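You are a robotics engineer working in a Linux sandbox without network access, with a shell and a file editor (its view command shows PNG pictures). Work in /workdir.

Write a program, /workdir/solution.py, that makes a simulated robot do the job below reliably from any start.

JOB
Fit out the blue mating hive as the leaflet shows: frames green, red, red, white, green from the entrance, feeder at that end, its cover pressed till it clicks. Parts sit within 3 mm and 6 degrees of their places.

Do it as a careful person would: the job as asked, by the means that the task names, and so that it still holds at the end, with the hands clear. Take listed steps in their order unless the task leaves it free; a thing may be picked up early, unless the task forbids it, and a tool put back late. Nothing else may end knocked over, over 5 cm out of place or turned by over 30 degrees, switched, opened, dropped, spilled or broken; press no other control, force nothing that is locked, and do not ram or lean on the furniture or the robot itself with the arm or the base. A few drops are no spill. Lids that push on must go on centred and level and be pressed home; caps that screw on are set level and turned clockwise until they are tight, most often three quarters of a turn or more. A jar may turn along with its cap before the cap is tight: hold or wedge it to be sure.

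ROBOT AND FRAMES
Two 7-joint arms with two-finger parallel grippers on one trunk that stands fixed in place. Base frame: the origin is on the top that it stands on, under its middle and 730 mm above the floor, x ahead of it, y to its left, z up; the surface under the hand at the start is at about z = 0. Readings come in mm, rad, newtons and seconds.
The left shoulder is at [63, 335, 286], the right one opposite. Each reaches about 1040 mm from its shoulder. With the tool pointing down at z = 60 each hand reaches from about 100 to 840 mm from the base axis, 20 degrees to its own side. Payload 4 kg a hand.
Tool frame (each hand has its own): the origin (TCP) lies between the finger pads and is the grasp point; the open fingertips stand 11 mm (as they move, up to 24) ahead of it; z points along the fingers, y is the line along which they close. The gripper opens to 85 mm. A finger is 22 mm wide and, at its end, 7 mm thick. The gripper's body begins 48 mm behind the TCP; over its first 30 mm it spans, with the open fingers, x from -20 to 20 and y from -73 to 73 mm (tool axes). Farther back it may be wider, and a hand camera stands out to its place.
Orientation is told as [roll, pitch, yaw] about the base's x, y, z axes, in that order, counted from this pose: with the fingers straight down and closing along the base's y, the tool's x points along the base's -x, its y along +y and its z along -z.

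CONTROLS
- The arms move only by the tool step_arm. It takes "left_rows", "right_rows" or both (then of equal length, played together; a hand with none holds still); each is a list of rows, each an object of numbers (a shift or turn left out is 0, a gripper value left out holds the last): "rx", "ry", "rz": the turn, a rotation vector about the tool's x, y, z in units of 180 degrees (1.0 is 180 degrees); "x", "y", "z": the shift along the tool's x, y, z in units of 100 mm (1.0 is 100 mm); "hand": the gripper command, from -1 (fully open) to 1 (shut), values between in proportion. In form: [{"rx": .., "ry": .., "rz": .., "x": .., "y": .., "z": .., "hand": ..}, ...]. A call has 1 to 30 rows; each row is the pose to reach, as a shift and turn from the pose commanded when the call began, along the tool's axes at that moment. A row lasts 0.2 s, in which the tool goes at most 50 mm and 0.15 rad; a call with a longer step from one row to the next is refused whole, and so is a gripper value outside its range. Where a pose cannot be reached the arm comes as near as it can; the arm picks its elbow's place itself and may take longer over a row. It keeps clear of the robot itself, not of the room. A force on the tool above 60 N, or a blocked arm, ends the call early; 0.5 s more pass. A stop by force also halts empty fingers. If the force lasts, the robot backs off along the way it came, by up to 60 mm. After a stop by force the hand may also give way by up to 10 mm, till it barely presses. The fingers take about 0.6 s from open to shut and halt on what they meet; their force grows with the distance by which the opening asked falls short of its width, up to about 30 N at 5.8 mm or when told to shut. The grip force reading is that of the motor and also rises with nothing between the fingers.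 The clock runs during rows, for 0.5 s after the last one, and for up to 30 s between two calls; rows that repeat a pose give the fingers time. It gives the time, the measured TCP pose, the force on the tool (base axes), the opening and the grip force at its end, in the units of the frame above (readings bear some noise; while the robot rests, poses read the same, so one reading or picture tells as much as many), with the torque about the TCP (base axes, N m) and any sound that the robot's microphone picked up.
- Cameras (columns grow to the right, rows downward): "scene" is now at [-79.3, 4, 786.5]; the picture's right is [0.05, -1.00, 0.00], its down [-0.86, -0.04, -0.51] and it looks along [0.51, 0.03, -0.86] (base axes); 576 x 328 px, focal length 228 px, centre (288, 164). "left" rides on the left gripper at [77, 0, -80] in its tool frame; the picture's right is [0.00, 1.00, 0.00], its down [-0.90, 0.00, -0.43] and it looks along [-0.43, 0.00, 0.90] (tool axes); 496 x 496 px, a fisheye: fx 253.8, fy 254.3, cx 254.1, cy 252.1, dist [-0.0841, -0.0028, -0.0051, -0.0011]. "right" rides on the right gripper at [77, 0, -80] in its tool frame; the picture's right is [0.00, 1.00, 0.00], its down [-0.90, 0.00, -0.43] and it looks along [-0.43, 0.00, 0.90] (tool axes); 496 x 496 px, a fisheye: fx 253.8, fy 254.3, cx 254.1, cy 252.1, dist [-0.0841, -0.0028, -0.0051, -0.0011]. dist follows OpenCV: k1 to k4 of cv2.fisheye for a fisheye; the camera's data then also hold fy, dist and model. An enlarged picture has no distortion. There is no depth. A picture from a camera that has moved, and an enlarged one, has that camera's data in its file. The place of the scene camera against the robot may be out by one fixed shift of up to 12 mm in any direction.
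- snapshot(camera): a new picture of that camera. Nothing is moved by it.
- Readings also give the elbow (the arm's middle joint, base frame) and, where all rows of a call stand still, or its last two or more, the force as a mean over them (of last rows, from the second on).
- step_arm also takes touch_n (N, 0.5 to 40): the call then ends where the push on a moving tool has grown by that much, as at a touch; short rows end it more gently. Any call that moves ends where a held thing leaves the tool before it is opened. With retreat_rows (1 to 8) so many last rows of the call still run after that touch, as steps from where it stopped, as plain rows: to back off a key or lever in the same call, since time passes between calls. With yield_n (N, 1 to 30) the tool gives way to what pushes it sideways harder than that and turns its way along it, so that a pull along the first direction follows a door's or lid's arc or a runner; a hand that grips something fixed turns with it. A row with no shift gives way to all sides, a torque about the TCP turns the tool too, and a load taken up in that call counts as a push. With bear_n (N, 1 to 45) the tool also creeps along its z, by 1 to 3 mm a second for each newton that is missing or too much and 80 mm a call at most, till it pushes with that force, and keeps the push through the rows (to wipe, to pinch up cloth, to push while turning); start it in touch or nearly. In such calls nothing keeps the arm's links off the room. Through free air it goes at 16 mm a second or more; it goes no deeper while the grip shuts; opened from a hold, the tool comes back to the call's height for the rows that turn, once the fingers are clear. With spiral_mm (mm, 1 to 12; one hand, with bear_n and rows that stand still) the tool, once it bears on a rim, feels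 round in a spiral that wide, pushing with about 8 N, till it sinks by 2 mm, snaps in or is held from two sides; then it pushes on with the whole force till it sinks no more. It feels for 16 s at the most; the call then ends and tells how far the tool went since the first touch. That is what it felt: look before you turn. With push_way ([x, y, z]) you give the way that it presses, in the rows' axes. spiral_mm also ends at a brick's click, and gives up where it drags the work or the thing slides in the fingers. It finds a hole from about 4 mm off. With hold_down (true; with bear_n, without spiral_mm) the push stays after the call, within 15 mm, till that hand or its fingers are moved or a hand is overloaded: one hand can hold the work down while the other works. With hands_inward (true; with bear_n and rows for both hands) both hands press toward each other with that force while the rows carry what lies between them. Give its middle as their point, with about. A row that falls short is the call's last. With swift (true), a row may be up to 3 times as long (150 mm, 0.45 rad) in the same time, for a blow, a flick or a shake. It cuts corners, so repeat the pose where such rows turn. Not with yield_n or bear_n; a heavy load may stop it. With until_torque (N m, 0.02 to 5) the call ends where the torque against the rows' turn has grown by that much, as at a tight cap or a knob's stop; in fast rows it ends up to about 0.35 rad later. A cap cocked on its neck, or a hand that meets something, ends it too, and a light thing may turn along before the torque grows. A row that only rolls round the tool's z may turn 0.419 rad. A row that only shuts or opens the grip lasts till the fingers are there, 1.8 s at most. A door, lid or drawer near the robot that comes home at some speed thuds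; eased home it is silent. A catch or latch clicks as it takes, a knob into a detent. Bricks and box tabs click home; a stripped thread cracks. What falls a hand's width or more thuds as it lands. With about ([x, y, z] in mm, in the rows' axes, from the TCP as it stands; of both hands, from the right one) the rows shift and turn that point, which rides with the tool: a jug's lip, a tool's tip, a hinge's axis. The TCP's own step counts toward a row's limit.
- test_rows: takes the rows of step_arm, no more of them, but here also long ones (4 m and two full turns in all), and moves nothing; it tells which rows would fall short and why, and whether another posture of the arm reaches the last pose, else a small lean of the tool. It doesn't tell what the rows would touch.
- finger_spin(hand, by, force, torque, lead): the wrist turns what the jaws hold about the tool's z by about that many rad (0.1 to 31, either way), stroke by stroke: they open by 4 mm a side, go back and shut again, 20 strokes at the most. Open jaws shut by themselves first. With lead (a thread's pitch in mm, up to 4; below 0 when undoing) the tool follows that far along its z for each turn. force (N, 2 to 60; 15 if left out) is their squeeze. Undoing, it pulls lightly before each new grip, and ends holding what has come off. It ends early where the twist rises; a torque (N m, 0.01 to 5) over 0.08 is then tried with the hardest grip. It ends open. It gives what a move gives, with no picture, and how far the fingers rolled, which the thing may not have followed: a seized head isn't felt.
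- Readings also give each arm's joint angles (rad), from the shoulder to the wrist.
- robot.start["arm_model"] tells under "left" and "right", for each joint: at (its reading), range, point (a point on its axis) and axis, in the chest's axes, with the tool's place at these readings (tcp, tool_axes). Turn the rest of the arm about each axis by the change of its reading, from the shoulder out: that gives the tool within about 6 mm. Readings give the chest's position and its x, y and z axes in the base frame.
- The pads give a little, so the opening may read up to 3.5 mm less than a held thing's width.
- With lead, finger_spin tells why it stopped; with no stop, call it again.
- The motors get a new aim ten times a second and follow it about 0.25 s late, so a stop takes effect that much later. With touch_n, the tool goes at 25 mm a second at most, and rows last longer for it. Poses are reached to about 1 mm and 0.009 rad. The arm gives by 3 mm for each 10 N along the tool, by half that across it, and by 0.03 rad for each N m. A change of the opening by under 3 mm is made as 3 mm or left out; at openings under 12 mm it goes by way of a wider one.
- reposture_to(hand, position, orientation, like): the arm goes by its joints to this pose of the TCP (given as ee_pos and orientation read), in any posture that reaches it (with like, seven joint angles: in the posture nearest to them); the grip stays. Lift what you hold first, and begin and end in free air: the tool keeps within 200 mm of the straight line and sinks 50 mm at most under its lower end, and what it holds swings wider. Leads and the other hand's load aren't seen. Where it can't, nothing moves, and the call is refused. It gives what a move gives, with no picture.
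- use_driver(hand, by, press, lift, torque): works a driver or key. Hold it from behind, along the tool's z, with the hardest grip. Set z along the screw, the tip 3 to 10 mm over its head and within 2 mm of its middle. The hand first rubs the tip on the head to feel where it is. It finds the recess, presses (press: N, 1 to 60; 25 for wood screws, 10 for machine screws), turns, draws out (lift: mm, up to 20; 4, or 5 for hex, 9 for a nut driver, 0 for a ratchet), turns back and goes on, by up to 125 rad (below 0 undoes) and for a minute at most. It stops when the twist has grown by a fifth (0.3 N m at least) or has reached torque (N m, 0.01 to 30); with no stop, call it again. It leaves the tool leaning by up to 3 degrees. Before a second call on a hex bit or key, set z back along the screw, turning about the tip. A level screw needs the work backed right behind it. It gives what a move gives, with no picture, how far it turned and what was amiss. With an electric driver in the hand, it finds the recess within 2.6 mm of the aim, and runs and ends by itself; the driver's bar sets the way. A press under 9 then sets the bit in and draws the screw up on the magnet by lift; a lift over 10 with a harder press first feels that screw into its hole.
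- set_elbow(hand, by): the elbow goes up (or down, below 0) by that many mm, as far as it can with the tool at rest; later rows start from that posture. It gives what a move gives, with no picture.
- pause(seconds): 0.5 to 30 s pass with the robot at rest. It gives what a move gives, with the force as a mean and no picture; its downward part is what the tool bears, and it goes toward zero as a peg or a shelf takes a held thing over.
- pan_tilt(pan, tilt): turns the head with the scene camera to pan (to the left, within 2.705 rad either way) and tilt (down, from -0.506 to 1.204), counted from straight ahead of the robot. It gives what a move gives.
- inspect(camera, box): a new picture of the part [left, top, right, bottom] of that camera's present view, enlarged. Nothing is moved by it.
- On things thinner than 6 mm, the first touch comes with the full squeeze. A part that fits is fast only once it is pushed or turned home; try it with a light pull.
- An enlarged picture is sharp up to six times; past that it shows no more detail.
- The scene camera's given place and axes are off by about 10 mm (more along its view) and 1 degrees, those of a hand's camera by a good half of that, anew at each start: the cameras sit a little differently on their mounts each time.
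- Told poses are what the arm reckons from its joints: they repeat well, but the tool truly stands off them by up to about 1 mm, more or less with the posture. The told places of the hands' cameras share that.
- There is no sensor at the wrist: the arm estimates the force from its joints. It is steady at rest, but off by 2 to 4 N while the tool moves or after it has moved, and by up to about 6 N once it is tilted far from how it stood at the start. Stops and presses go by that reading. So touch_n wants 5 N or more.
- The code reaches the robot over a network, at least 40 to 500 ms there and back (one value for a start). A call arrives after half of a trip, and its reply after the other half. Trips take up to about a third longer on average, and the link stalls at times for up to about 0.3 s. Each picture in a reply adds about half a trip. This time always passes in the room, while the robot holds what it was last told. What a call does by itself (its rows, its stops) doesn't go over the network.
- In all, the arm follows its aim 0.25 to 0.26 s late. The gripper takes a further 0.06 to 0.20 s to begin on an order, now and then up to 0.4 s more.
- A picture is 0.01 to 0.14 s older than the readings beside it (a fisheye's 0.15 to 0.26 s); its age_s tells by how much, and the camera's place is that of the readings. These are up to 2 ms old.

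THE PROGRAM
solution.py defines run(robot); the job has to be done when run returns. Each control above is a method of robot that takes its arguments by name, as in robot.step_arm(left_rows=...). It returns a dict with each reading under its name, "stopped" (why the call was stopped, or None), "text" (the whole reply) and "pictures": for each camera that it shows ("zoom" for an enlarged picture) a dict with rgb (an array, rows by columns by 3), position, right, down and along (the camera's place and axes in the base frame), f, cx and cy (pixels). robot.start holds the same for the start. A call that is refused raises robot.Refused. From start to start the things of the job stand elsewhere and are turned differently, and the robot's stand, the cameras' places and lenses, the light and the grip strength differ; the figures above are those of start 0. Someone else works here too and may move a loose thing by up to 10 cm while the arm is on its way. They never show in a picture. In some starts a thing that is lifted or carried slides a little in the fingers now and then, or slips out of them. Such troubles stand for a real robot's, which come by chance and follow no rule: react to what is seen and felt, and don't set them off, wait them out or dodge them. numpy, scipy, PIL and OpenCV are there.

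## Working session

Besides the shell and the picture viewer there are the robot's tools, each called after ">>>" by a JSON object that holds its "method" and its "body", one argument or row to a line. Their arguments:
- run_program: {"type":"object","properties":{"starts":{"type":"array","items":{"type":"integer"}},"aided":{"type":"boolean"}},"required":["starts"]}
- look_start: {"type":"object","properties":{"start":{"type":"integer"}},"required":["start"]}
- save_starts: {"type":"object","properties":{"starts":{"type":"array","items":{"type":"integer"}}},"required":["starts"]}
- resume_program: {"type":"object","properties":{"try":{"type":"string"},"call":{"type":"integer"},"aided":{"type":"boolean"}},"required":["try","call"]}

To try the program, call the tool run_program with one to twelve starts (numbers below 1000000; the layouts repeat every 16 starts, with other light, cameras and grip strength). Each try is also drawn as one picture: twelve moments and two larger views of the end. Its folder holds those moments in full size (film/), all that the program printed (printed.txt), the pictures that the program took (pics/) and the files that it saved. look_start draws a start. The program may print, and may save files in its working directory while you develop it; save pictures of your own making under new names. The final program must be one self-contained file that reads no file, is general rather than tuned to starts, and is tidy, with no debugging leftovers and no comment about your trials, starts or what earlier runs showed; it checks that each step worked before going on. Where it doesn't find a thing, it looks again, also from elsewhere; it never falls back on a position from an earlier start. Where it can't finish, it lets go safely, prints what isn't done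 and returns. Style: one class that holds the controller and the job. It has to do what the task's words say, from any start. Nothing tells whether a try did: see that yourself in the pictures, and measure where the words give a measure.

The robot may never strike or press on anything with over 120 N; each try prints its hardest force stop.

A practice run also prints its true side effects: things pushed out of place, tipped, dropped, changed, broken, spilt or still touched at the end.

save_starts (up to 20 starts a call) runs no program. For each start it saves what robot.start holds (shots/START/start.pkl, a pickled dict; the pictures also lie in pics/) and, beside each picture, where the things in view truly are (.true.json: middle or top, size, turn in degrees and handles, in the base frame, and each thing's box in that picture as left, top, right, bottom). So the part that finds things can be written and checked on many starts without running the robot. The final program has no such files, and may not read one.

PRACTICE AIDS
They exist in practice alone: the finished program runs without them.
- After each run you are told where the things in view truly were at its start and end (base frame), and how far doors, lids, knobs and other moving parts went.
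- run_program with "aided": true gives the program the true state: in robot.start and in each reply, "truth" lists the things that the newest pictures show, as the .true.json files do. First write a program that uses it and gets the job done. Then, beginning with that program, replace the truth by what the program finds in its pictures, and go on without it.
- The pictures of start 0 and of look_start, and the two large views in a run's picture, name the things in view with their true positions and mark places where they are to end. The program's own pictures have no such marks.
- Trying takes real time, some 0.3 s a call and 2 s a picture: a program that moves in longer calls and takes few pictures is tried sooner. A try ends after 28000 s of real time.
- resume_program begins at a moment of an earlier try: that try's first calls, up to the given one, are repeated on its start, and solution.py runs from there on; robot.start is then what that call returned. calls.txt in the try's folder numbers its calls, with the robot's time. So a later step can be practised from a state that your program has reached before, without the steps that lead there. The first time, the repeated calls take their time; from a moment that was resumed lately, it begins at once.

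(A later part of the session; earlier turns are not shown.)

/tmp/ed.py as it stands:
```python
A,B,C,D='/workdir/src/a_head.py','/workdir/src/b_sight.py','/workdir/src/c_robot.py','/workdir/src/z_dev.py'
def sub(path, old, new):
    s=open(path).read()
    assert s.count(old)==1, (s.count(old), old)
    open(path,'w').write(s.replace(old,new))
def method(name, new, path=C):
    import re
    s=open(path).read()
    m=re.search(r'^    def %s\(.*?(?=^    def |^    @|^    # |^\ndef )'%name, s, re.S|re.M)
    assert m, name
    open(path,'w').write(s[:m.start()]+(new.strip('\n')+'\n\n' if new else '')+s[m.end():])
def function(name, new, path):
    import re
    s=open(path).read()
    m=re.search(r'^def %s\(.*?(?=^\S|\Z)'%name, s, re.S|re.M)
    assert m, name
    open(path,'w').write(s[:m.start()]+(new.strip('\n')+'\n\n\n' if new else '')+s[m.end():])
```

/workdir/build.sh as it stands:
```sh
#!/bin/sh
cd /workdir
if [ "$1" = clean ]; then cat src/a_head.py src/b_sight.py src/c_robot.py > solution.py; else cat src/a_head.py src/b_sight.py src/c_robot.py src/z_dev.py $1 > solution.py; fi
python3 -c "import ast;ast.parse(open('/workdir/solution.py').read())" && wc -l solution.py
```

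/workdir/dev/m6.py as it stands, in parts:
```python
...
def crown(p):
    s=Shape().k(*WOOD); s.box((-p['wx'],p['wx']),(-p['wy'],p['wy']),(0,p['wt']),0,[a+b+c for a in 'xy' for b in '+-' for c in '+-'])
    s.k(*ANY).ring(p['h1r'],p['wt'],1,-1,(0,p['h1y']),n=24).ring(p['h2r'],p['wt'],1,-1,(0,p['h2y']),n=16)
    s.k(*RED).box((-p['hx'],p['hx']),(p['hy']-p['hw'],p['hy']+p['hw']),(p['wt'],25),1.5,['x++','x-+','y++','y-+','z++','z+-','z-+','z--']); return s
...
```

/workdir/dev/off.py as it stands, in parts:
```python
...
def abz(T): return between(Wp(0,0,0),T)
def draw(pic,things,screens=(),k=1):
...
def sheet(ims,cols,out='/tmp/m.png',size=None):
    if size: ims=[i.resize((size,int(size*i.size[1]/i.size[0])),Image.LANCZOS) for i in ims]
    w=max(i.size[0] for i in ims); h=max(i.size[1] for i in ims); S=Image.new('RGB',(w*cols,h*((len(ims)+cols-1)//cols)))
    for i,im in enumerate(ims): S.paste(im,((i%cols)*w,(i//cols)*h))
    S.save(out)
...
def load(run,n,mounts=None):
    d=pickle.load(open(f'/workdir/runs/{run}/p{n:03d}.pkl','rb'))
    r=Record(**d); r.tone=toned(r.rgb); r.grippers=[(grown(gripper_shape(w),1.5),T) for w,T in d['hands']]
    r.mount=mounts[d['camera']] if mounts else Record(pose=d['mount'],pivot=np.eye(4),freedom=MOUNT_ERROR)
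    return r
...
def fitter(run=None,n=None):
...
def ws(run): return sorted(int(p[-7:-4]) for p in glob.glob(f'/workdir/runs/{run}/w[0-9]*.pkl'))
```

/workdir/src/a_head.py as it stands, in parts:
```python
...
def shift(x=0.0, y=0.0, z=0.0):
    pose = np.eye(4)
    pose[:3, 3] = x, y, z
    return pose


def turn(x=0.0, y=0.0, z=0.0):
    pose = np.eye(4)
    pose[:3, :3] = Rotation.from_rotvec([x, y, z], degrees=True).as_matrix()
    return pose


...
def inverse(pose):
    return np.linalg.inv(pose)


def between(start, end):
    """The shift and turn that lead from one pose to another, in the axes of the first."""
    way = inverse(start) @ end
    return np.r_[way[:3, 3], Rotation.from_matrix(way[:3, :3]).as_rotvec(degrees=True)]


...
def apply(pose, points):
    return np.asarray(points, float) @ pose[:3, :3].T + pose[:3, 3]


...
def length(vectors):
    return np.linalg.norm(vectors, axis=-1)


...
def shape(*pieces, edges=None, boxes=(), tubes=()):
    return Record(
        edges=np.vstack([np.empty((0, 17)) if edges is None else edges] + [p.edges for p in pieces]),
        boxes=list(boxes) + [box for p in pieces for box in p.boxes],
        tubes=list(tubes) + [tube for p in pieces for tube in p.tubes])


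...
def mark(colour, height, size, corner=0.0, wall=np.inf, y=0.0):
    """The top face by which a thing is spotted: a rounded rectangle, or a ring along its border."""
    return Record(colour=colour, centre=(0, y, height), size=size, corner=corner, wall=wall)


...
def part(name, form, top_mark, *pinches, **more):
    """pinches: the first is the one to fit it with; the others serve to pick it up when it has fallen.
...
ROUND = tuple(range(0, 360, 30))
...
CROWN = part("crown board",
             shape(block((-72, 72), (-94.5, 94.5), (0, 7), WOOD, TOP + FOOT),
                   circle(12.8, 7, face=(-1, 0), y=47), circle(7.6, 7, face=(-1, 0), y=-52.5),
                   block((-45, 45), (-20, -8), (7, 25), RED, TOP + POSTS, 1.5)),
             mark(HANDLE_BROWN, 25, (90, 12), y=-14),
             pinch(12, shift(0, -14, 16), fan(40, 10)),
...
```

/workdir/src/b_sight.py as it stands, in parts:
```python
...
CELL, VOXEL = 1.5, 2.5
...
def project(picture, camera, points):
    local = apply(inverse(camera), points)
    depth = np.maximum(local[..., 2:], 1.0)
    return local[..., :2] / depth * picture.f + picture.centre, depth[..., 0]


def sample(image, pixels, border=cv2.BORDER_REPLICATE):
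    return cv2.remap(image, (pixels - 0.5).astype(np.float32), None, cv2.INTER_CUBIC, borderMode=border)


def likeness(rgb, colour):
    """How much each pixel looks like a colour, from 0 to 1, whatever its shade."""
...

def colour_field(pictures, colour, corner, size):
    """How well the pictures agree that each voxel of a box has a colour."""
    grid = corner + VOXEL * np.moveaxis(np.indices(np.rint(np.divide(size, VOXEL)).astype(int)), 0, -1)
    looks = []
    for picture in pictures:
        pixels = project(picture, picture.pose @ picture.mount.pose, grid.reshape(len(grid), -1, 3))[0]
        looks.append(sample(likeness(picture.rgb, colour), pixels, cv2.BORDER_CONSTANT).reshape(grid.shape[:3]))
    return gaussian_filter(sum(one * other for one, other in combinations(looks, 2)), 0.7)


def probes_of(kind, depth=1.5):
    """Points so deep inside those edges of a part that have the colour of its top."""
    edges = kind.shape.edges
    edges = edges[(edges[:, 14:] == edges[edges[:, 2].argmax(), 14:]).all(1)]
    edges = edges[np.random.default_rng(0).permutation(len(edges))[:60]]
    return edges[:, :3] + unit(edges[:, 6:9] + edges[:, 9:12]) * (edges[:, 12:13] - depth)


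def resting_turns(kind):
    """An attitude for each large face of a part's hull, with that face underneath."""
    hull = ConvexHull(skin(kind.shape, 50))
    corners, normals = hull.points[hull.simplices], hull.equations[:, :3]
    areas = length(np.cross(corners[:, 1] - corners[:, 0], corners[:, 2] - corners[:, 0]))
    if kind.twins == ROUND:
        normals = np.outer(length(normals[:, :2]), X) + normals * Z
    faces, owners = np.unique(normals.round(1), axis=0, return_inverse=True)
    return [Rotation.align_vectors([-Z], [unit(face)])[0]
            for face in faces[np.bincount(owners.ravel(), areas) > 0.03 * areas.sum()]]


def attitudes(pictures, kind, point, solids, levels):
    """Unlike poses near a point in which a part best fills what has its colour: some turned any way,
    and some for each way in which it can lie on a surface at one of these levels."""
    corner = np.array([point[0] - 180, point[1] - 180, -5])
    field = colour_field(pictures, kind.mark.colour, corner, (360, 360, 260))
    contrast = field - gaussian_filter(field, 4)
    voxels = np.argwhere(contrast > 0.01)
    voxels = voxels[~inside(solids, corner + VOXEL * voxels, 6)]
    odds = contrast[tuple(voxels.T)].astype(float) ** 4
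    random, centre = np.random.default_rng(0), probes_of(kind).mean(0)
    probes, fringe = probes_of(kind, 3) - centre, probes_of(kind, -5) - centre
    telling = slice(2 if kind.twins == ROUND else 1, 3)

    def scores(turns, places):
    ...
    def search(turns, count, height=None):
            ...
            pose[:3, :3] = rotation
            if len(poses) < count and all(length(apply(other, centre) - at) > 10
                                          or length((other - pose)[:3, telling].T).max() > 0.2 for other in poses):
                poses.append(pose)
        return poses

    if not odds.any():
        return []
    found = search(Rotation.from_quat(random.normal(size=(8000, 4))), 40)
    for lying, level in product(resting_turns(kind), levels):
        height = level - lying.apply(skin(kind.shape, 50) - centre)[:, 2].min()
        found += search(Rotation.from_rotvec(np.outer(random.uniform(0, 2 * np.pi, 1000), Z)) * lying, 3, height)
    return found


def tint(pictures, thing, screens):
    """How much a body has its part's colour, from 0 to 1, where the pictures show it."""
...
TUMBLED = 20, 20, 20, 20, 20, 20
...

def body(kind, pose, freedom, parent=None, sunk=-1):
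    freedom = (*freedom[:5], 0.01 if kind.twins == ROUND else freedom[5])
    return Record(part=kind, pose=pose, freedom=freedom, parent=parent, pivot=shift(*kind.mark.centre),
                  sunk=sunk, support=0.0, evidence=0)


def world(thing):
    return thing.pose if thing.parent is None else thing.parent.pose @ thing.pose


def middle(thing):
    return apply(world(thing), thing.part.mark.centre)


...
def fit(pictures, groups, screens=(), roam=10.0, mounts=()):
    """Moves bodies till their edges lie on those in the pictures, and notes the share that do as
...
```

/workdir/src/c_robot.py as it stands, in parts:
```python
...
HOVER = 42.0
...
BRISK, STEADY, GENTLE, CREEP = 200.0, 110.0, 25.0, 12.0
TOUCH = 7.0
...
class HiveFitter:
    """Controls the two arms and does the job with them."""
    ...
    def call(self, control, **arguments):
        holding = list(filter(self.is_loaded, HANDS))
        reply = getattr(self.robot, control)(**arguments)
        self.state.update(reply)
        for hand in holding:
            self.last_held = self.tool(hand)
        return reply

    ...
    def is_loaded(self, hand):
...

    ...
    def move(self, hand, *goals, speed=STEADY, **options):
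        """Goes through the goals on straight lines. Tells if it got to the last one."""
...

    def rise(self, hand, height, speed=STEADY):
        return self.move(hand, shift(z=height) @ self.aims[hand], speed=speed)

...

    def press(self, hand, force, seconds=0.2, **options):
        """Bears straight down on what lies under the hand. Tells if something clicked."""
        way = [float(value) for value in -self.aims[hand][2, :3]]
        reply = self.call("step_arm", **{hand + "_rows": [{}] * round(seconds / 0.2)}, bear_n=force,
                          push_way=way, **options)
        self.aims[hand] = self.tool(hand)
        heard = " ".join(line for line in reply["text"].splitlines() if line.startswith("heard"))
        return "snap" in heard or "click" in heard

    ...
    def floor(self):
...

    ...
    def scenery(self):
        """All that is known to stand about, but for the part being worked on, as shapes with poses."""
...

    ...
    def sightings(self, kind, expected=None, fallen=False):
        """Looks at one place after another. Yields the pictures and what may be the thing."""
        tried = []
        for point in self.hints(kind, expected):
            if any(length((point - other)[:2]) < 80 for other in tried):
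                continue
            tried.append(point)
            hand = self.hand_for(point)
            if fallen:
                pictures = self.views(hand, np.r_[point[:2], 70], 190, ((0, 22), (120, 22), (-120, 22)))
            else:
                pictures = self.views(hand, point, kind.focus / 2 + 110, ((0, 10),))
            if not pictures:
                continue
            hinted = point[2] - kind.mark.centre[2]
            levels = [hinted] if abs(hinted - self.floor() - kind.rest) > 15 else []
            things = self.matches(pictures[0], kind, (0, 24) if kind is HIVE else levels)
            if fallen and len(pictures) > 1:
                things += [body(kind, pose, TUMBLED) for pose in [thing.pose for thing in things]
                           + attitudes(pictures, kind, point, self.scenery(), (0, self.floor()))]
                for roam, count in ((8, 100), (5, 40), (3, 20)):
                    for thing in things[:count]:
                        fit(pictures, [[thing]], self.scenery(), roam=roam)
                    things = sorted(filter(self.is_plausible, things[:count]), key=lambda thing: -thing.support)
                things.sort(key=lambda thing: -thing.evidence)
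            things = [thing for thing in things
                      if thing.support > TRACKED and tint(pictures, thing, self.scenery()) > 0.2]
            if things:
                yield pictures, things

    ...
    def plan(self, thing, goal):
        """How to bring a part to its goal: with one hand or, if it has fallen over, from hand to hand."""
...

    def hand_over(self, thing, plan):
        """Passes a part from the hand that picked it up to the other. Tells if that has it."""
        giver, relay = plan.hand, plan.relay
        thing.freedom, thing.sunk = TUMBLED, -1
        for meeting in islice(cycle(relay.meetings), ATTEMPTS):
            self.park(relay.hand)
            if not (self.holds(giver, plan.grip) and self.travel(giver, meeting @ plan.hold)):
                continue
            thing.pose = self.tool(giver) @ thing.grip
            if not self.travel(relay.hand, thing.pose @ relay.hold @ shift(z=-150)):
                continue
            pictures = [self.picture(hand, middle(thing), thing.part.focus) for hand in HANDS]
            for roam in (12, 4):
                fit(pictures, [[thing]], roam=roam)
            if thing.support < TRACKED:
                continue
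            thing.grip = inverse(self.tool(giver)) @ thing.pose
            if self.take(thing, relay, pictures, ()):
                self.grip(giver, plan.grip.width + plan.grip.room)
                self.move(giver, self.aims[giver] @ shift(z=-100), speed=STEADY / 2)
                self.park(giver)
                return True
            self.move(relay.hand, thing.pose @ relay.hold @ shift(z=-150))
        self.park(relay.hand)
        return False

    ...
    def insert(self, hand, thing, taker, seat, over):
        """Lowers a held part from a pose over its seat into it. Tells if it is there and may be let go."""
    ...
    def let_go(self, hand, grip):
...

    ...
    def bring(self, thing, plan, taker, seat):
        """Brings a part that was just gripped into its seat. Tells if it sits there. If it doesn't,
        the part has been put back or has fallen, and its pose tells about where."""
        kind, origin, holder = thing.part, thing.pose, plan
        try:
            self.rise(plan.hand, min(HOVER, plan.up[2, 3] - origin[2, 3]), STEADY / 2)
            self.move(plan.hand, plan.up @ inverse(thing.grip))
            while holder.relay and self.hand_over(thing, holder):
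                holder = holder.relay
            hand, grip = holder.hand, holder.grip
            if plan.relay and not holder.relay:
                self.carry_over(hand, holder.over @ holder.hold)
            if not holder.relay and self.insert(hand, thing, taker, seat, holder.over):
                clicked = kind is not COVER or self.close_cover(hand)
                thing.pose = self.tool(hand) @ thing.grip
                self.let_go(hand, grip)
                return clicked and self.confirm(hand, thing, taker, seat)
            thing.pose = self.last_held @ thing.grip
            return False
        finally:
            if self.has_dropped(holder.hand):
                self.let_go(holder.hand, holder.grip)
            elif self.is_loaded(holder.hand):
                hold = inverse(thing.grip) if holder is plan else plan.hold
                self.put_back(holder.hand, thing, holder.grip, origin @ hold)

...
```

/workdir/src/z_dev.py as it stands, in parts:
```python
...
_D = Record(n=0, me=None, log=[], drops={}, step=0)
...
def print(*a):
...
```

View /tmp/v.png

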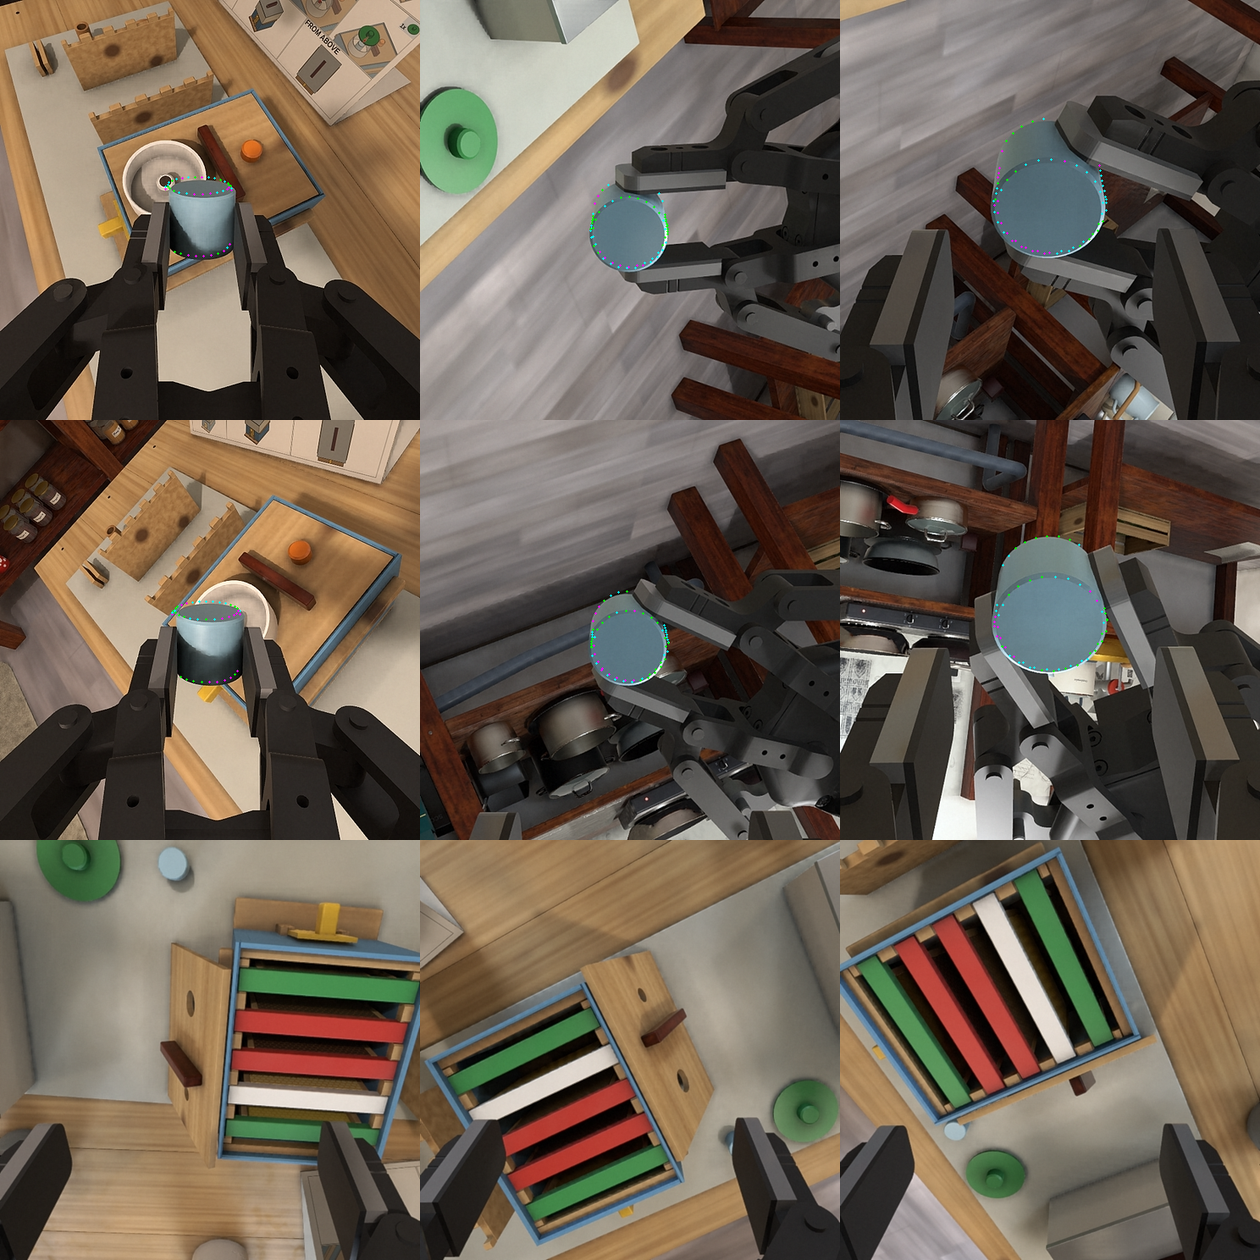

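```bash
cd /workdir && python3 - <<'E'
exec(open('/tmp/ed.py').read())
sub(B,'''def body(kind, pose, freedom, parent=None, sunk=-1):
    freedom = (*freedom[:5], 0.01 if kind.twins == ROUND else freedom[5])
    return Record(part=kind, pose=pose, freedom=freedom, parent=parent, pivot=shift(*kind.mark.centre),
                  sunk=sunk, support=0.0, evidence=0)
''','''def telling_freedom(kind, freedom):
    """Leaves out the turn of a round part about its axis, which no picture tells."""
    return (*freedom[:5], 0.01 if kind.twins == ROUND else freedom[5])


def body(kind, pose, freedom, parent=None, sunk=-1):
    return Record(part=kind, pose=pose, freedom=telling_freedom(kind, freedom), parent=parent,
                  pivot=shift(*kind.mark.centre), sunk=sunk, support=0.0, evidence=0)
''')
sub(C,'thing.freedom, thing.sunk = TUMBLED, -1','thing.freedom, thing.sunk = telling_freedom(thing.part, TUMBLED), -1')
E
cat dev/t4.py; cat > /tmp/q.py <<'E'
exec(open('/workdir/dev/off.py').read())
r='022_start32'; s=fitter(r,[w for w in ws(r) if w<598][-1]); pics=[load(r,i) for i in (598,600,602)]
best=None
for tilt in (50,58,66,74):
  for d in (-15,0,15):
    T=shift(309,-8,83)@turn(z=-47)@shift(x=d)@turn(y=-tilt)@shift(z=-12.5)
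    t=body(CROWN,T,TUMBLED)
    for roam in (14,8,3): fit(pics,[[t]],s.scenery(),roam=roam)
    if best is None or t.evidence>best.evidence: best=t
print(best.support,best.evidence,abz(best.pose),tint(pics,best,s.scenery())); np.save('/tmp/crown.npy',best.pose)
pt=pics[0].point
A_=attitudes(pics,CROWN,pt,s.scenery(),(0,12)); print(len(A_))
for i,p in enumerate(A_):
    d=length(apply(p,CROWN.mark.centre)-middle(best))
    if d<40: print(i,round(d),between(best.pose,p)[3:])
print([abz(p@shift(0,-14,25))[:3].round().tolist() for p in A_[:40:4]])
E
python3 /tmp/q.py
```

```text
exec(open('/workdir/dev/off.py').read())
import re
cases=[('018_start26',205,(60,62,64)),('018_start26',205,(79,81,83)),('018_start26',205,(104,106,108)),('018_start30',105,(73,75,77)),('018_start30',105,(85,87,89)),('018_start25',169,(61,63))]
skip={('018_start25',67),('018_start26',70),('018_start26',89),('016_start26',131),('016_start27',64)}
for d in sorted(glob.glob('/workdir/runs/01[68]*')):
    r=d.split('/')[-1]; last=None
    for l in open(d+'/log.txt'):
        if ' sighting' in l: last=eval(re.search(r'\[[\d, ]+\]',l).group())
        if 'FOUND' in l and 'fallen' in l:
            n=int(l.split('#')[1].split()[0]); w=pickle.load(open(f'{d}/w{n:03d}.pkl','rb'))
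            if (r,n) not in skip and w['thing']['pose'][2,2]<.95: cases.append((r,n,tuple(last)))
for i,(run,w,ns) in enumerate(cases):
    if i%2!=int(sys.argv[1]): continue
    s=fitter(run,w); ps=[load(run,n) for n in ns]; k=s.thing.part; s.views=lambda *a: ps; s.hints=lambda k,e: [ps[0].point]
    def err(t):
        P=np.array([[0,0,0],[0,0,60.]]) if k.twins==ROUND else k.shape.edges[:,:3]
        return min(length(apply(t.pose@turn(z=a),P)-apply(s.thing.pose,P)).max() for a in k.twins)
    t0=time.time(); th=next(s.sightings(k,None,True),(0,[]))[1]; e=[err(t) for t in th]
    print(run,ns,k.name,'first good',next((j for j,x in enumerate(e) if x<8),None),'good',sum(x<8 for x in e),'of',len(e),[(round(float(t.support),2),int(t.evidence),round(x)) for t,x in list(zip(th,e))[:2]],'%.0fs'%(time.time()-t0),flush=True)
0.8846153846153846 420.0 [-114.32  -82.66   78.42   -1.13  -66.26   -2.05] 0.6946606636047362
70
[[-32.0, -79.0, 135.0], [-20.0, -43.0, 78.0], [48.0, -65.0, 154.0], [-61.0, -70.0, 96.0], [-30.0, -28.0, 143.0], [-41.0, -71.0, 96.0], [-4.0, -60.0, 177.0], [-26.0, -45.0, 85.0], [-19.0, -54.0, 181.0], [-18.0, -43.0, 61.0]]
```

```bash
cd /workdir && python3 - <<'E'
exec(open('/tmp/ed.py').read())
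function('colour_field','',B)
sub(B,'def resting_turns(kind):','''def colour_field(pictures, colour, grid, known):
    """How well the pictures agree that each voxel has a colour. Known bodies of that colour count little."""
    looks = []
    for picture in pictures:
        camera, weights = picture.pose @ picture.mount.pose, np.ones(picture.rgb.shape[:2], np.float32)
        for thing in known:
            if likeness(np.array([[thing.part.mark.colour]]), colour).item() > 0.2:
                border = project(picture, camera, apply(world(thing), probes_of(thing.part, -3)))[0]
                cv2.fillConvexPoly(weights, cv2.convexHull(border.astype(np.int32)), 0.25)
        pixels = project(picture, camera, grid.reshape(len(grid), -1, 3))[0]
        look = sample(weights * likeness(picture.rgb, colour), pixels, cv2.BORDER_CONSTANT)
        looks.append(look.reshape(grid.shape[:3]))
    return gaussian_filter(sum(one * other for one, other in combinations(looks, 2)), 0.7)


def resting_turns(kind):''')
sub(B,'''def attitudes(pictures, kind, point, solids, levels):
    """Unlike poses near a point in which a part best fills what has its colour: some turned any way,
    and some for each way in which it can lie on a surface at one of these levels."""
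    corner = np.array([point[0] - 180, point[1] - 180, -5])
    field = colour_field(pictures, kind.mark.colour, corner, (360, 360, 260))
''','''def attitudes(pictures, kind, point, known, solids, levels):
    """Poses near a point, unlike each other, in which a part's outline best fits what has its colour:
    some turned any way, and some for each way in which it can lie on a surface at one of the levels."""
    corner = np.array([point[0] - 180, point[1] - 180, -5])
    grid = corner + VOXEL * np.moveaxis(np.indices((144, 144, 104)), 0, -1)
    field = colour_field(pictures, kind.mark.colour, grid, known)
''')
sub(C,'''                things += [body(kind, pose, TUMBLED) for pose in [thing.pose for thing in things]
                           + attitudes(pictures, kind, point, self.scenery(), (0, self.floor()))]
''','''                poses = attitudes(pictures, kind, point, self.fitted + self.stock, self.scenery(), (0, self.floor()))
                things += [body(kind, pose, TUMBLED) for pose in [thing.pose for thing in things] + poses]
''')
s=open('/workdir/dev/t4.py').read()
s=s.replace("'/workdir/runs/01[68]*')","'/workdir/runs/01[68]*')+glob.glob('/workdir/runs/02[12]*')").replace("for i,(run,w,ns) in","cases.insert(0,('022_start32',529,(598,600,602)))\nfor i,(run,w,ns) in").replace("ps=[load(run,n) for n in ns]; k=","ps=[load(run,n) for n in ns]\n    if ns[0]==598:\n        s=fitter(run,[x for x in ws(run) if x<598][-1]); s.thing.pose=np.load('/tmp/crown.npy')\n    k=")
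open('/workdir/dev/t4.py','w').write(s)
E
(OMP_NUM_THREADS=1 python3 dev/t4.py 0 > /tmp/a0.txt 2>&1 & OMP_NUM_THREADS=1 python3 dev/t4.py 1 > /tmp/a1.txt 2>&1; wait); cat /tmp/a0.txt /tmp/a1.txt | wc -l; head -1 /tmp/a0.txt; cat /tmp/a0.txt /tmp/a1.txt | grep -v "first good 0"
```

```text
49
022_start32 (598, 600, 602) crown board first good 0 good 2 of 2 [(0.88, 418, 1), (0.88, 417, 0)] 20s
022_start27 (652, 654, 656) bee guard first good None good 0 of 13 [(0.86, 45, 93), (0.71, 26, 124)] 10s
018_start30 (85, 87, 89) entrance gate first good None good 0 of 0 [] 15s
018_start26 (259, 261, 263) entrance gate first good None good 0 of 5 [(0.77, 16, 136), (0.56, 12, 151)] 13s
018_start31 (60, 62, 64) entrance gate first good None good 0 of 8 [(0.86, 253, 52), (0.86, 251, 52)] 18s
022_start24 (187, 189, 191) red frame first good None good 0 of 10 [(0.72, 167, 185), (0.7, 128, 185)] 16s
```

```bash
cd /workdir && cat > /tmp/q.py <<'E'
exec(open('/workdir/dev/off.py').read())
ims=[]
for run,w,ns in (('022_start27',671,(652,654,656)),('018_start31',68,(60,62,64)),('022_start24',197,(187,189,191))):
    w=min(x for x in ws(run) if x>ns[-1]); s=fitter(run,w); ps=[load(run,n) for n in ns]; k=s.thing.part
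    def err(p):
        P=np.array([[0,0,0],[0,0,60.]]) if k.twins==ROUND else k.shape.edges[:,:3]
        return min(length(apply(p@turn(z=a),P)-apply(s.thing.pose,P)).max() for a in k.twins)
    print(run,w,abz(s.thing.pose),abz(shift(*ps[0].point))[:2],[(t.part.name,abz(world(t))[:2].round().tolist()) for t in s.stock if t.part is k])
    for known in ([],s.fitted+s.stock):
        e=np.array([err(p) for p in attitudes(ps,k,ps[0].point,known,s.scenery(),(0,12))]); print('   ',len(known),np.sort(e)[:6].round(),np.argsort(e)[:6])
    ims+=[draw(p,[s.thing]) for p in ps]
sheet(ims,3,'/tmp/v.png',400)
E
python3 /tmp/q.py
```

```text
022_start27 671 [-47.61  20.71  29.9    2.18 -90.62   2.16] [-54.2  100.56] []
    0 [53. 57. 62. 65. 69. 71.] [ 7 12 34  5 39 11]
    11 [52. 58. 58. 59. 61. 65.] [11 27 35 12  8 31]
018_start31 68 [316.4   77.86  26.35  49.85  76.12  25.17] [291.82 109.01] []
    0 [25. 34. 35. 43. 44. 44.] [33 49 31 36 51 64]
    11 [34. 40. 44. 45. 46. 49.] [49 23  1 64 46 48]
022_start24 197 [ 75.48 -21.3  119.25 -61.41  -2.57 162.83] [ 44.99 -11.1 ] [('red frame', [239.0, 39.0])]
    0 [ 7. 17. 25. 27. 39. 48.] [ 1 15 32 20  0  3]
    11 [24. 28. 29. 32. 43. 49.] [13  0 30 31 26  2]
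```

View /tmp/v.png

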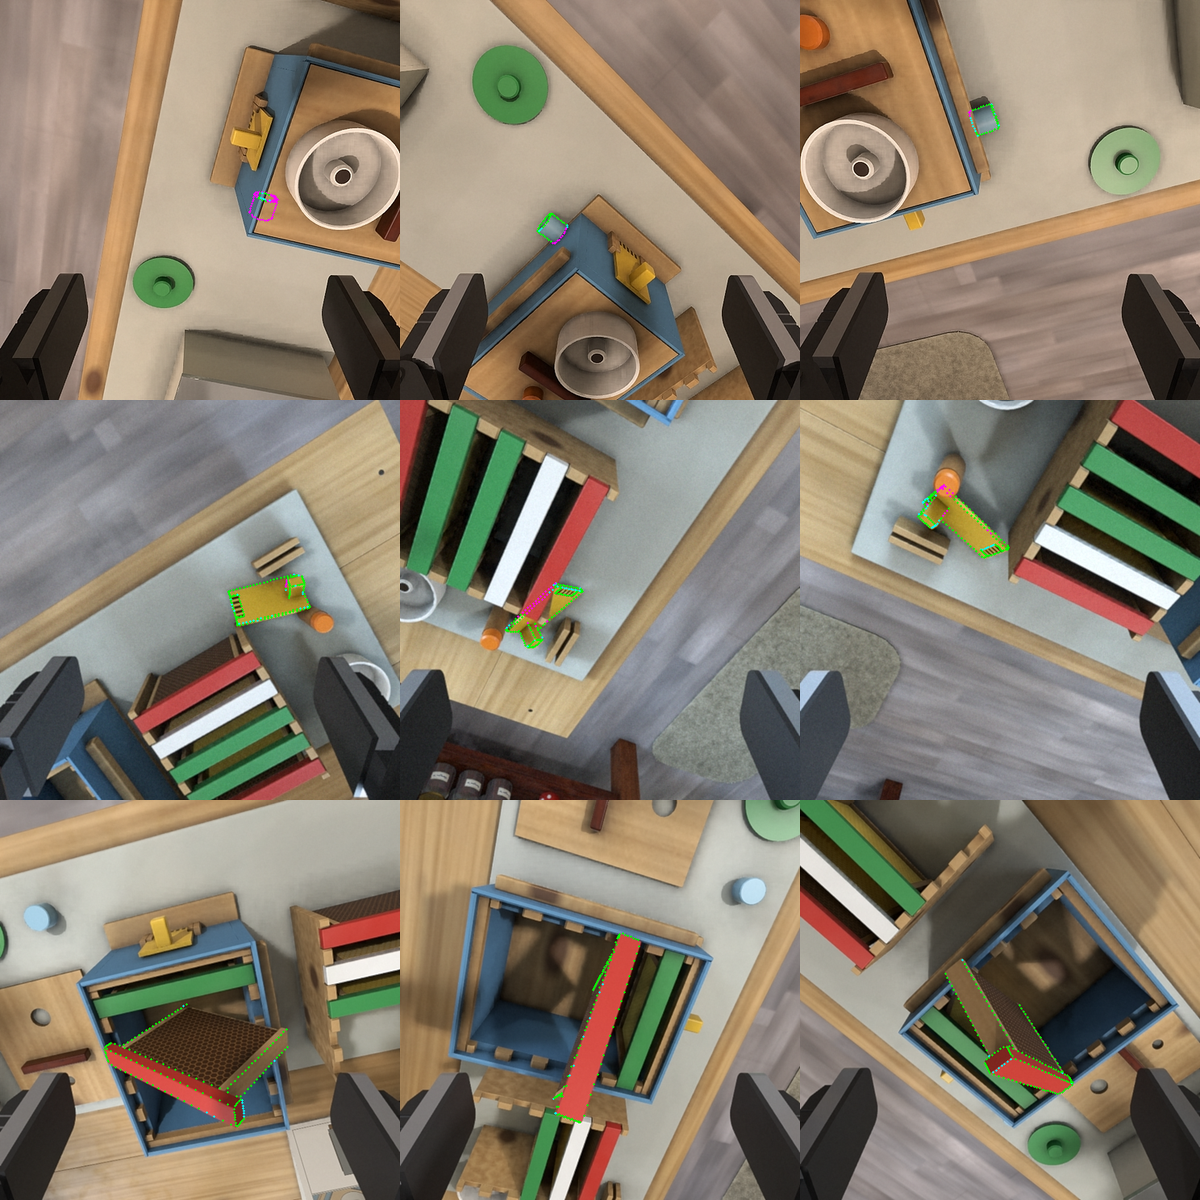

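```bash
cd /workdir && python3 - <<'E'
exec(open('/tmp/ed.py').read())
sub(B,'''    found = search(Rotation.from_quat(random.normal(size=(8000, 4))), 40)
''','''    found = search(Rotation.from_quat(random.normal(size=(8000, 4))), 40)
    longest = np.linalg.svd(probes - probes.mean(0))[2][0]
    found += [pose @ shift(*centre) @ turn(*longest * roll) @ shift(*-centre)
              for pose, roll in product(found[:2], range(10, 360, 10))]
''')
sub(B,'''    """Poses near a point, unlike each other, in which a part's outline best fits what has its colour:
    some turned any way, and some for each way in which it can lie on a surface at one of the levels."""
''','''    """Poses near a point in which a part's outline best fits what has its colour: some turned any way,
    the best of them rolled about their length, and some for each way it can lie at one of the levels."""
''')
sub(C,'((8, 100), (5, 40), (3, 20))','((8, 200), (5, 40), (3, 20))')
E
(OMP_NUM_THREADS=1 python3 dev/t4.py 0 > /tmp/a0.txt 2>&1 & OMP_NUM_THREADS=1 python3 dev/t4.py 1 > /tmp/a1.txt 2>&1; wait); cat /tmp/a0.txt /tmp/a1.txt | wc -l; head -1 /tmp/a0.txt; cat /tmp/a0.txt /tmp/a1.txt | grep -v "first good 0"
```

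```text
49
022_start32 (598, 600, 602) crown board first good 0 good 2 of 3 [(0.88, 418, 1), (0.88, 417, 0)] 27s
022_start27 (652, 654, 656) bee guard first good None good 0 of 19 [(0.86, 45, 93), (0.93, 37, 92)] 16s
018_start30 (85, 87, 89) entrance gate first good None good 0 of 0 [] 21s
018_start26 (259, 261, 263) entrance gate first good None good 0 of 4 [(0.56, 12, 151), (0.56, 11, 151)] 18s
```

```bash
cd /workdir && cat > solution.py <<'E'
import numpy as np
np.set_printoptions(precision=2, suppress=True)
def run(robot):
    def go(tag, **row):
        r = robot.step_arm(right_rows=[row, row, row])
        print(tag, r["right_ee_pos"], np.degrees(r["right_orientation"]), r["right_wrist_force"], r["right_moment"], r["right_grip_width"], r["stopped"])
        return r
    go("rest")
    for i in range(5): go("up", z=-0.03)
    for i in range(5): go("down", z=0.03)
    for s in (1, -1):
        for i in range(3): go("x%+d" % s, x=0.03 * s)
        for i in range(3): go("back", x=-0.03 * s)
E
```

```text
(no output)
```

>>> {"method": "resume_program", "body": {
  "try": "022_start32",
  "call": 251
}}

```text
start 32: the program ran to its end; ended at 652 s after 23 calls; force stops 0; side effects: hv frame2 is still touched; picture: runs/023_start32/film.png
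truly, at the start (base frame, mm): entrance gate middle [819.0, -234.0, 57.0], turned 135.0 degrees; foundation frame middle [580.0, -254.0, 69.0], turned 135.0 degrees; brood frame middle [654.0, -180.0, 69.0], turned 135.0 degrees; brood frame middle [555.0, -279.0, 69.0], turned 135.0 degrees; honey store frame middle [629.0, -205.0, 69.0], turned 135.0 degrees; foundation frame middle [605.0, -230.0, 69.0], turned 135.0 degrees; crown board middle [304.0, 43.0, 25.0], turned 135.0 degrees; queen cage middle [750.0, -304.0, 47.0], turned 135.0 degrees; syrup feeder middle [672.0, -382.0, 35.0], turned 135.0 degrees; bee guard middle [460.0, 120.0, 25.0], turned 135.0 degrees; hive roof middle [170.0, 191.0, 64.0], turned 135.0 degrees; feeder cover middle [392.0, 188.0, 22.0], turned 135.0 degrees; mating hive middle [460.0, -77.0, 79.0], turned 135.0 degrees; hive board middle [456.0, -39.0, 60.0], turned 135.0 degrees; hive leaflet middle [382.0, -475.0, 133.0], turned 144.0 degrees
truly, at the end (base frame, mm): entrance gate middle [530.0, -6.0, 67.0], turned 135.0 degrees; foundation frame middle [580.0, -254.0, 69.0], turned 135.0 degrees; brood frame middle [651.0, -175.0, 70.0], turned 137.0 degrees; brood frame middle [474.0, -63.0, 87.0], turned 135.0 degrees; honey store frame middle [629.0, -205.0, 69.0], turned 135.0 degrees; foundation frame middle [499.0, -39.0, 87.0], turned 135.0 degrees; crown board middle [304.0, 43.0, 25.0], turned 135.0 degrees; queen cage middle [750.0, -304.0, 47.0], turned 135.0 degrees; syrup feeder middle [672.0, -382.0, 35.0], turned 135.0 degrees; bee guard middle [460.0, 120.0, 25.0], turned 135.0 degrees; hive roof middle [170.0, 191.0, 64.0], turned 135.0 degrees; feeder cover middle [392.0, 188.0, 22.0], turned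 135.0 degrees; mating hive middle [460.0, -77.0, 79.0], turned 135.0 degrees; hive board middle [456.0, -39.0, 60.0], turned 135.0 degrees; hive leaflet middle [382.0, -475.0, 133.0], turned 144.0 degrees
rest [650.3, -174.7, 135.1] [  0.4   -0.17 -43.72] [-0.4, 1.1, 1.3] [-0.24, 0.03, 0.02] 18.1 None
up [650.3, -174.7, 135.1] [  0.29  -0.23 -43.72] [1.6, 1.7, -5.8] [-0.27, 0.04, 0.01] 18.1 None
up [650.3, -174.7, 135.3] [  0.17  -0.23 -43.72] [3.1, 2.1, -10.5] [-0.26, 0.06, 0.02] 18.1 None
up [650.3, -174.7, 135.5] [  0.11  -0.23 -43.72] [4.9, 2.7, -14.6] [-0.32, 0.02, 0.01] 18.1 None
up [650.2, -174.8, 136.1] [  0.    -0.23 -43.6 ] [6.5, 2.6, -17.3] [-0.25, 0.04, 0.03] 18.1 None
up [650.1, -174.9, 150.7] [  0.4   -0.17 -43.72] [-1.0, 0.3, -0.9] [-0.26, -0.13, -0.02] 18.1 None
down [649.9, -174.9, 147.9] [  0.29  -0.17 -43.72] [0.6, 2.7, -0.8] [-0.55, 0.11, 0.03] 18.1 None
down [650.1, -174.7, 144.6] [  0.4   -0.17 -43.72] [0.6, -0.1, -0.4] [-0.19, 0.1, 0.09] 18.1 None
down [650.0, -174.5, 141.3] [  0.29  -0.17 -43.72] [-0.7, 0.2, -0.1] [-0.23, -0.06, 0.11] 18.1 None
down [650.2, -174.5, 138.5] [  0.4   -0.23 -43.72] [1.2, 0.9, -0.7] [-0.32, 0.18, 0.09] 18.1 None
down [650.5, -174.2, 137.5] [  0.52  -0.29 -43.72] [0.6, 1.2, 2.3] [-0.28, 0.04, 0.12] 18.1 None
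x+1 [649.8, -175.0, 135.9] [  0.4   -0.52 -43.83] [3.2, -1.9, 0.8] [-0.25, 0.01, 0.02] 18.1 None
x+1 [649.4, -175.0, 136.2] [  0.4   -0.92 -44.  ] [5.7, -3.7, 1.0] [-0.34, -0.08, -0.05] 18.1 None
x+1 [649.0, -175.3, 136.9] [  0.57  -1.32 -44.29] [8.9, -7.0, -0.3] [-0.19, -0.18, -0.18] 18.1 None
back [649.2, -175.3, 136.5] [  0.52  -0.92 -44.18] [6.5, -4.4, 1.5] [-0.19, -0.09, -0.17] 18.1 None
back [649.5, -175.0, 135.8] [  0.4   -0.63 -43.95] [4.0, -2.9, 0.5] [-0.14, 0.02, -0.1] 18.1 None
back [649.8, -174.8, 135.4] [  0.34  -0.4  -43.6 ] [0.7, -1.6, -0.7] [-0.26, -0.16, -0.06] 18.1 None
x-1 [650.0, -174.9, 135.3] [  0.29  -0.29 -43.37] [-3.8, 1.8, 0.9] [-0.39, -0.07, -0.08] 18.1 None
x-1 [650.2, -174.8, 135.3] [  0.11  -0.17 -43.43] [-7.7, 3.3, 0.8] [-0.46, -0.06, -0.13] 18.1 None
x-1 [650.3, -174.8, 135.3] [ -0.11   0.   -43.32] [-11.5, 4.9, 1.6] [-0.48, -0.05, -0.16] 18.1 None
back [650.3, -174.9, 135.3] [  0.11   0.11 -43.32] [-7.8, 2.5, 0.6] [-0.21, 0.0, -0.05] 18.1 None
back [650.3, -174.9, 135.2] [  0.17   0.11 -43.32] [-3.6, 0.9, -0.2] [-0.15, 0.05, 0.02] 18.1 None
back [650.2, -174.9, 135.2] [  0.4    0.   -43.37] [0.2, -0.2, -2.2] [-0.08, 0.07, 0.06] 18.1 None
```

```bash
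cd /workdir && python3 - <<'E'
exec(open('/tmp/ed.py').read())
sub(C,'''    def press(self, hand, force, seconds=0.2, **options):
        """Bears straight down on what lies under the hand. Tells if something clicked."""
        way = [float(value) for value in -self.aims[hand][2, :3]]
        reply = self.call("step_arm", **{hand + "_rows": [{}] * round(seconds / 0.2)}, bear_n=force,
                          push_way=way, **options)
''','''    def press(self, hand, force, seconds=0.2, way=-Z, **options):
        """Bears straight down on what lies under the hand, or another way. Tells if something clicked."""
        reply = self.call("step_arm", **{hand + "_rows": [{}] * round(seconds / 0.2)}, bear_n=force,
                          push_way=(way @ self.aims[hand][:3, :3]).tolist(), **options)
''')
sub(C,'''    def hand_over(self, thing, plan):''','''    def lift(self, hand, goal):
        """Takes a part that was just gripped up to a goal. One that sticks is drawn out with a slow,
        bounded pull. Tells if the hand is free to go on."""
        clear = min(self.aims[hand][2, 3] + HOVER, goal[2, 3])
        for pull in (0, 25, 35):
            if pull:
                self.press(hand, pull, way=Z)
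            self.rise(hand, max(clear - self.aims[hand][2, 3], 0), STEADY / 2)
            if not self.state["stopped"]:
                self.move(hand, goal)
            if not (self.state["stopped"] and self.is_loaded(hand)):
                return True
        return False

    def hand_over(self, thing, plan):''')
sub(C,'''            self.rise(plan.hand, min(HOVER, plan.up[2, 3] - origin[2, 3]), STEADY / 2)
            self.move(plan.hand, plan.up @ inverse(thing.grip))
''','''            if not self.lift(plan.hand, plan.up @ inverse(thing.grip)):
                self.let_go(plan.hand, plan.grip)
                return False
''')
E
cat > dev/x_probe.py <<'E'

def run(robot):
    s = HiveFitter(robot); _D.me = s
    c0 = HiveFitter.call
    def c(self, control, **k):
        r = c0(self, control, **k); _b.print(r["time_s"], k.get("bear_n"), r["right_ee_pos"], np.degrees(r["right_orientation"]), r["right_wrist_force"], r["right_grip_width"], r["stopped"]); return r
    HiveFitter.call = c
    _b.print(s.lift("right", shift(z=142) @ s.aims["right"]))
E
./build.sh dev/x_probe.py
```

```text
1643 solution.py
```

>>> {"method": "resume_program", "body": {
  "try": "022_start32",
  "call": 251
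}}

```text
start 32: the program ran to its end; ended at 633 s after 6 calls; force stops 0; side effects: hv frame2 is still touched; picture: runs/024_start32/film.png
truly, at the start (base frame, mm): entrance gate middle [819.0, -234.0, 57.0], turned 135.0 degrees; foundation frame middle [580.0, -254.0, 69.0], turned 135.0 degrees; brood frame middle [654.0, -180.0, 69.0], turned 135.0 degrees; brood frame middle [555.0, -279.0, 69.0], turned 135.0 degrees; honey store frame middle [629.0, -205.0, 69.0], turned 135.0 degrees; foundation frame middle [605.0, -230.0, 69.0], turned 135.0 degrees; crown board middle [304.0, 43.0, 25.0], turned 135.0 degrees; queen cage middle [750.0, -304.0, 47.0], turned 135.0 degrees; syrup feeder middle [672.0, -382.0, 35.0], turned 135.0 degrees; bee guard middle [460.0, 120.0, 25.0], turned 135.0 degrees; hive roof middle [170.0, 191.0, 64.0], turned 135.0 degrees; feeder cover middle [392.0, 188.0, 22.0], turned 135.0 degrees; mating hive middle [460.0, -77.0, 79.0], turned 135.0 degrees; hive board middle [456.0, -39.0, 60.0], turned 135.0 degrees; hive leaflet middle [382.0, -475.0, 133.0], turned 144.0 degrees
truly, at the end (base frame, mm): entrance gate middle [523.0, -16.0, 67.0], turned 134.0 degrees; foundation frame middle [567.0, -266.0, 69.0], turned 134.0 degrees; brood frame middle [652.0, -175.0, 219.0], turned 136.0 degrees; brood frame middle [466.0, -72.0, 87.0], turned 134.0 degrees; honey store frame middle [618.0, -217.0, 69.0], turned 134.0 degrees; foundation frame middle [491.0, -48.0, 87.0], turned 134.0 degrees; crown board middle [298.0, 38.0, 25.0], turned 134.0 degrees; queen cage middle [736.0, -319.0, 47.0], turned 134.0 degrees; syrup feeder middle [656.0, -395.0, 35.0], turned 134.0 degrees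; bee guard middle [455.0, 112.0, 25.0], turned 134.0 degrees; hive roof middle [167.0, 189.0, 64.0], turned 134.0 degrees; feeder cover middle [390.0, 180.0, 22.0], turned 134.0 degrees; mating hive middle [451.0, -86.0, 79.0], turned 134.0 degrees; hive board middle [448.0, -47.0, 60.0], turned 134.0 degrees; hive leaflet middle [382.0, -475.0, 133.0], turned 144.0 degrees
626.9 None [646.2, -180.0, 136.5] [ -2.41   0.57 -44.  ] [-1.1, 0.7, 0.8] 18.1 stopped in row 4 (right hand): the arm was blocked; the commanded pose is now the measured one
627.7 25 [646.2, -180.0, 136.5] [ -2.52   0.57 -44.12] [2.7, 1.8, -8.9] 18.1 None
629.6 None [643.9, -185.4, 146.6] [ -4.58   1.09 -44.92] [0.4, 1.4, 4.9] 18.1 stopped in row 4 (right hand): the arm was blocked; the commanded pose is now the measured one
630.4 35 [641.8, -186.1, 146.5] [ -5.21   1.6  -44.63] [-0.3, 0.6, -2.7] 18.1 None
631.5 None [641.3, -186.4, 176.9] [ -5.33   1.6  -44.63] [-0.2, -0.9, -1.9] 18.1 None
633.1 None [650.5, -174.3, 276.3] [  0.17   0.   -43.49] [-1.4, 0.7, -2.1] 18.1 None
True
```

```bash
cd /workdir && python3 - <<'E'
exec(open('/tmp/ed.py').read())
method('lift','''    def lift(self, hand, goal):
        """Takes a part that was just gripped up to a goal, at first by touch. One that sticks is drawn
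        out with a slow, bounded pull. Tells if the hand is free to go on."""
        clear = min(self.aims[hand][2, 3] + HOVER, goal[2, 3])
        for pull in (0, 20, 30, 40):
            if pull:
                self.press(hand, pull, 3.0, way=Z)
            self.rise(hand, max(clear - self.aims[hand][2, 3], 0), GENTLE, touch_n=TOUCH)
            if not self.state["stopped"]:
                self.move(hand, goal)
            if not (self.state["stopped"] and self.is_loaded(hand)):
                return True
        return False
''')
sub(C,'''    def rise(self, hand, height, speed=STEADY):
        return self.move(hand, shift(z=height) @ self.aims[hand], speed=speed)''','''    def rise(self, hand, height, speed=STEADY, **options):
        return self.move(hand, shift(z=height) @ self.aims[hand], speed=speed, **options)''')
E
./build.sh dev/x_probe.py
```

```text
1643 solution.py
```

>>> {"method": "resume_program", "body": {
  "try": "022_start32",
  "call": 251
}}

```text
start 32: the program ran to its end; ended at 633 s after 4 calls; force stops 0; side effects: hv frame2 is still touched; picture: runs/025_start32/film.png
truly, at the start (base frame, mm): entrance gate middle [819.0, -234.0, 57.0], turned 135.0 degrees; foundation frame middle [580.0, -254.0, 69.0], turned 135.0 degrees; brood frame middle [654.0, -180.0, 69.0], turned 135.0 degrees; brood frame middle [555.0, -279.0, 69.0], turned 135.0 degrees; honey store frame middle [629.0, -205.0, 69.0], turned 135.0 degrees; foundation frame middle [605.0, -230.0, 69.0], turned 135.0 degrees; crown board middle [304.0, 43.0, 25.0], turned 135.0 degrees; queen cage middle [750.0, -304.0, 47.0], turned 135.0 degrees; syrup feeder middle [672.0, -382.0, 35.0], turned 135.0 degrees; bee guard middle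 [460.0, 120.0, 25.0], turned 135.0 degrees; hive roof middle [170.0, 191.0, 64.0], turned 135.0 degrees; feeder cover middle [392.0, 188.0, 22.0], turned 135.0 degrees; mating hive middle [460.0, -77.0, 79.0], turned 135.0 degrees; hive board middle [456.0, -39.0, 60.0], turned 135.0 degrees; hive leaflet middle [382.0, -475.0, 133.0], turned 144.0 degrees
truly, at the end (base frame, mm): entrance gate middle [530.0, -6.0, 67.0], turned 135.0 degrees; foundation frame middle [580.0, -255.0, 69.0], turned 135.0 degrees; brood frame middle [650.0, -175.0, 211.0], turned 137.0 degrees; brood frame middle [474.0, -63.0, 87.0], turned 135.0 degrees; honey store frame middle [629.0, -205.0, 69.0], turned 135.0 degrees; foundation frame middle [499.0, -39.0, 87.0], turned 135.0 degrees; crown board middle [304.0, 42.0, 25.0], turned 135.0 degrees; queen cage middle [749.0, -304.0, 47.0], turned 135.0 degrees; syrup feeder middle [671.0, -382.0, 35.0], turned 135.0 degrees; bee guard middle [459.0, 120.0, 25.0], turned 135.0 degrees; hive roof middle [170.0, 191.0, 64.0], turned 135.0 degrees; feeder cover middle [392.0, 187.0, 22.0], turned 135.0 degrees; mating hive middle [460.0, -78.0, 79.0], turned 135.0 degrees; hive board middle [456.0, -39.0, 60.0], turned 135.0 degrees; hive leaflet middle [382.0, -475.0, 133.0], turned 144.0 degrees
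626.1 None [650.3, -174.7, 135.1] [  0.4   -0.17 -43.72] [-0.6, 0.7, 1.5] 18.1 stopped in row 3 (right hand): the force on the tool changed by as much as was asked; the commanded pose now lies on the row's line, as far along as the tool got
629.7 20 [650.1, -174.5, 158.9] [  0.4   -0.29 -43.72] [0.7, 0.0, -2.0] 18.1 None
631.1 None [650.1, -174.5, 176.8] [  0.4   -0.17 -43.72] [0.2, 0.2, -1.7] 18.1 None
632.7 None [650.1, -174.7, 276.4] [  0.29  -0.23 -43.72] [-0.3, 1.7, -1.1] 18.1 None
True
```

```bash
cd /workdir && rm -rf src_v26 && cp -r src src_v26 && ./build.sh
```

```text
1635 solution.py
```

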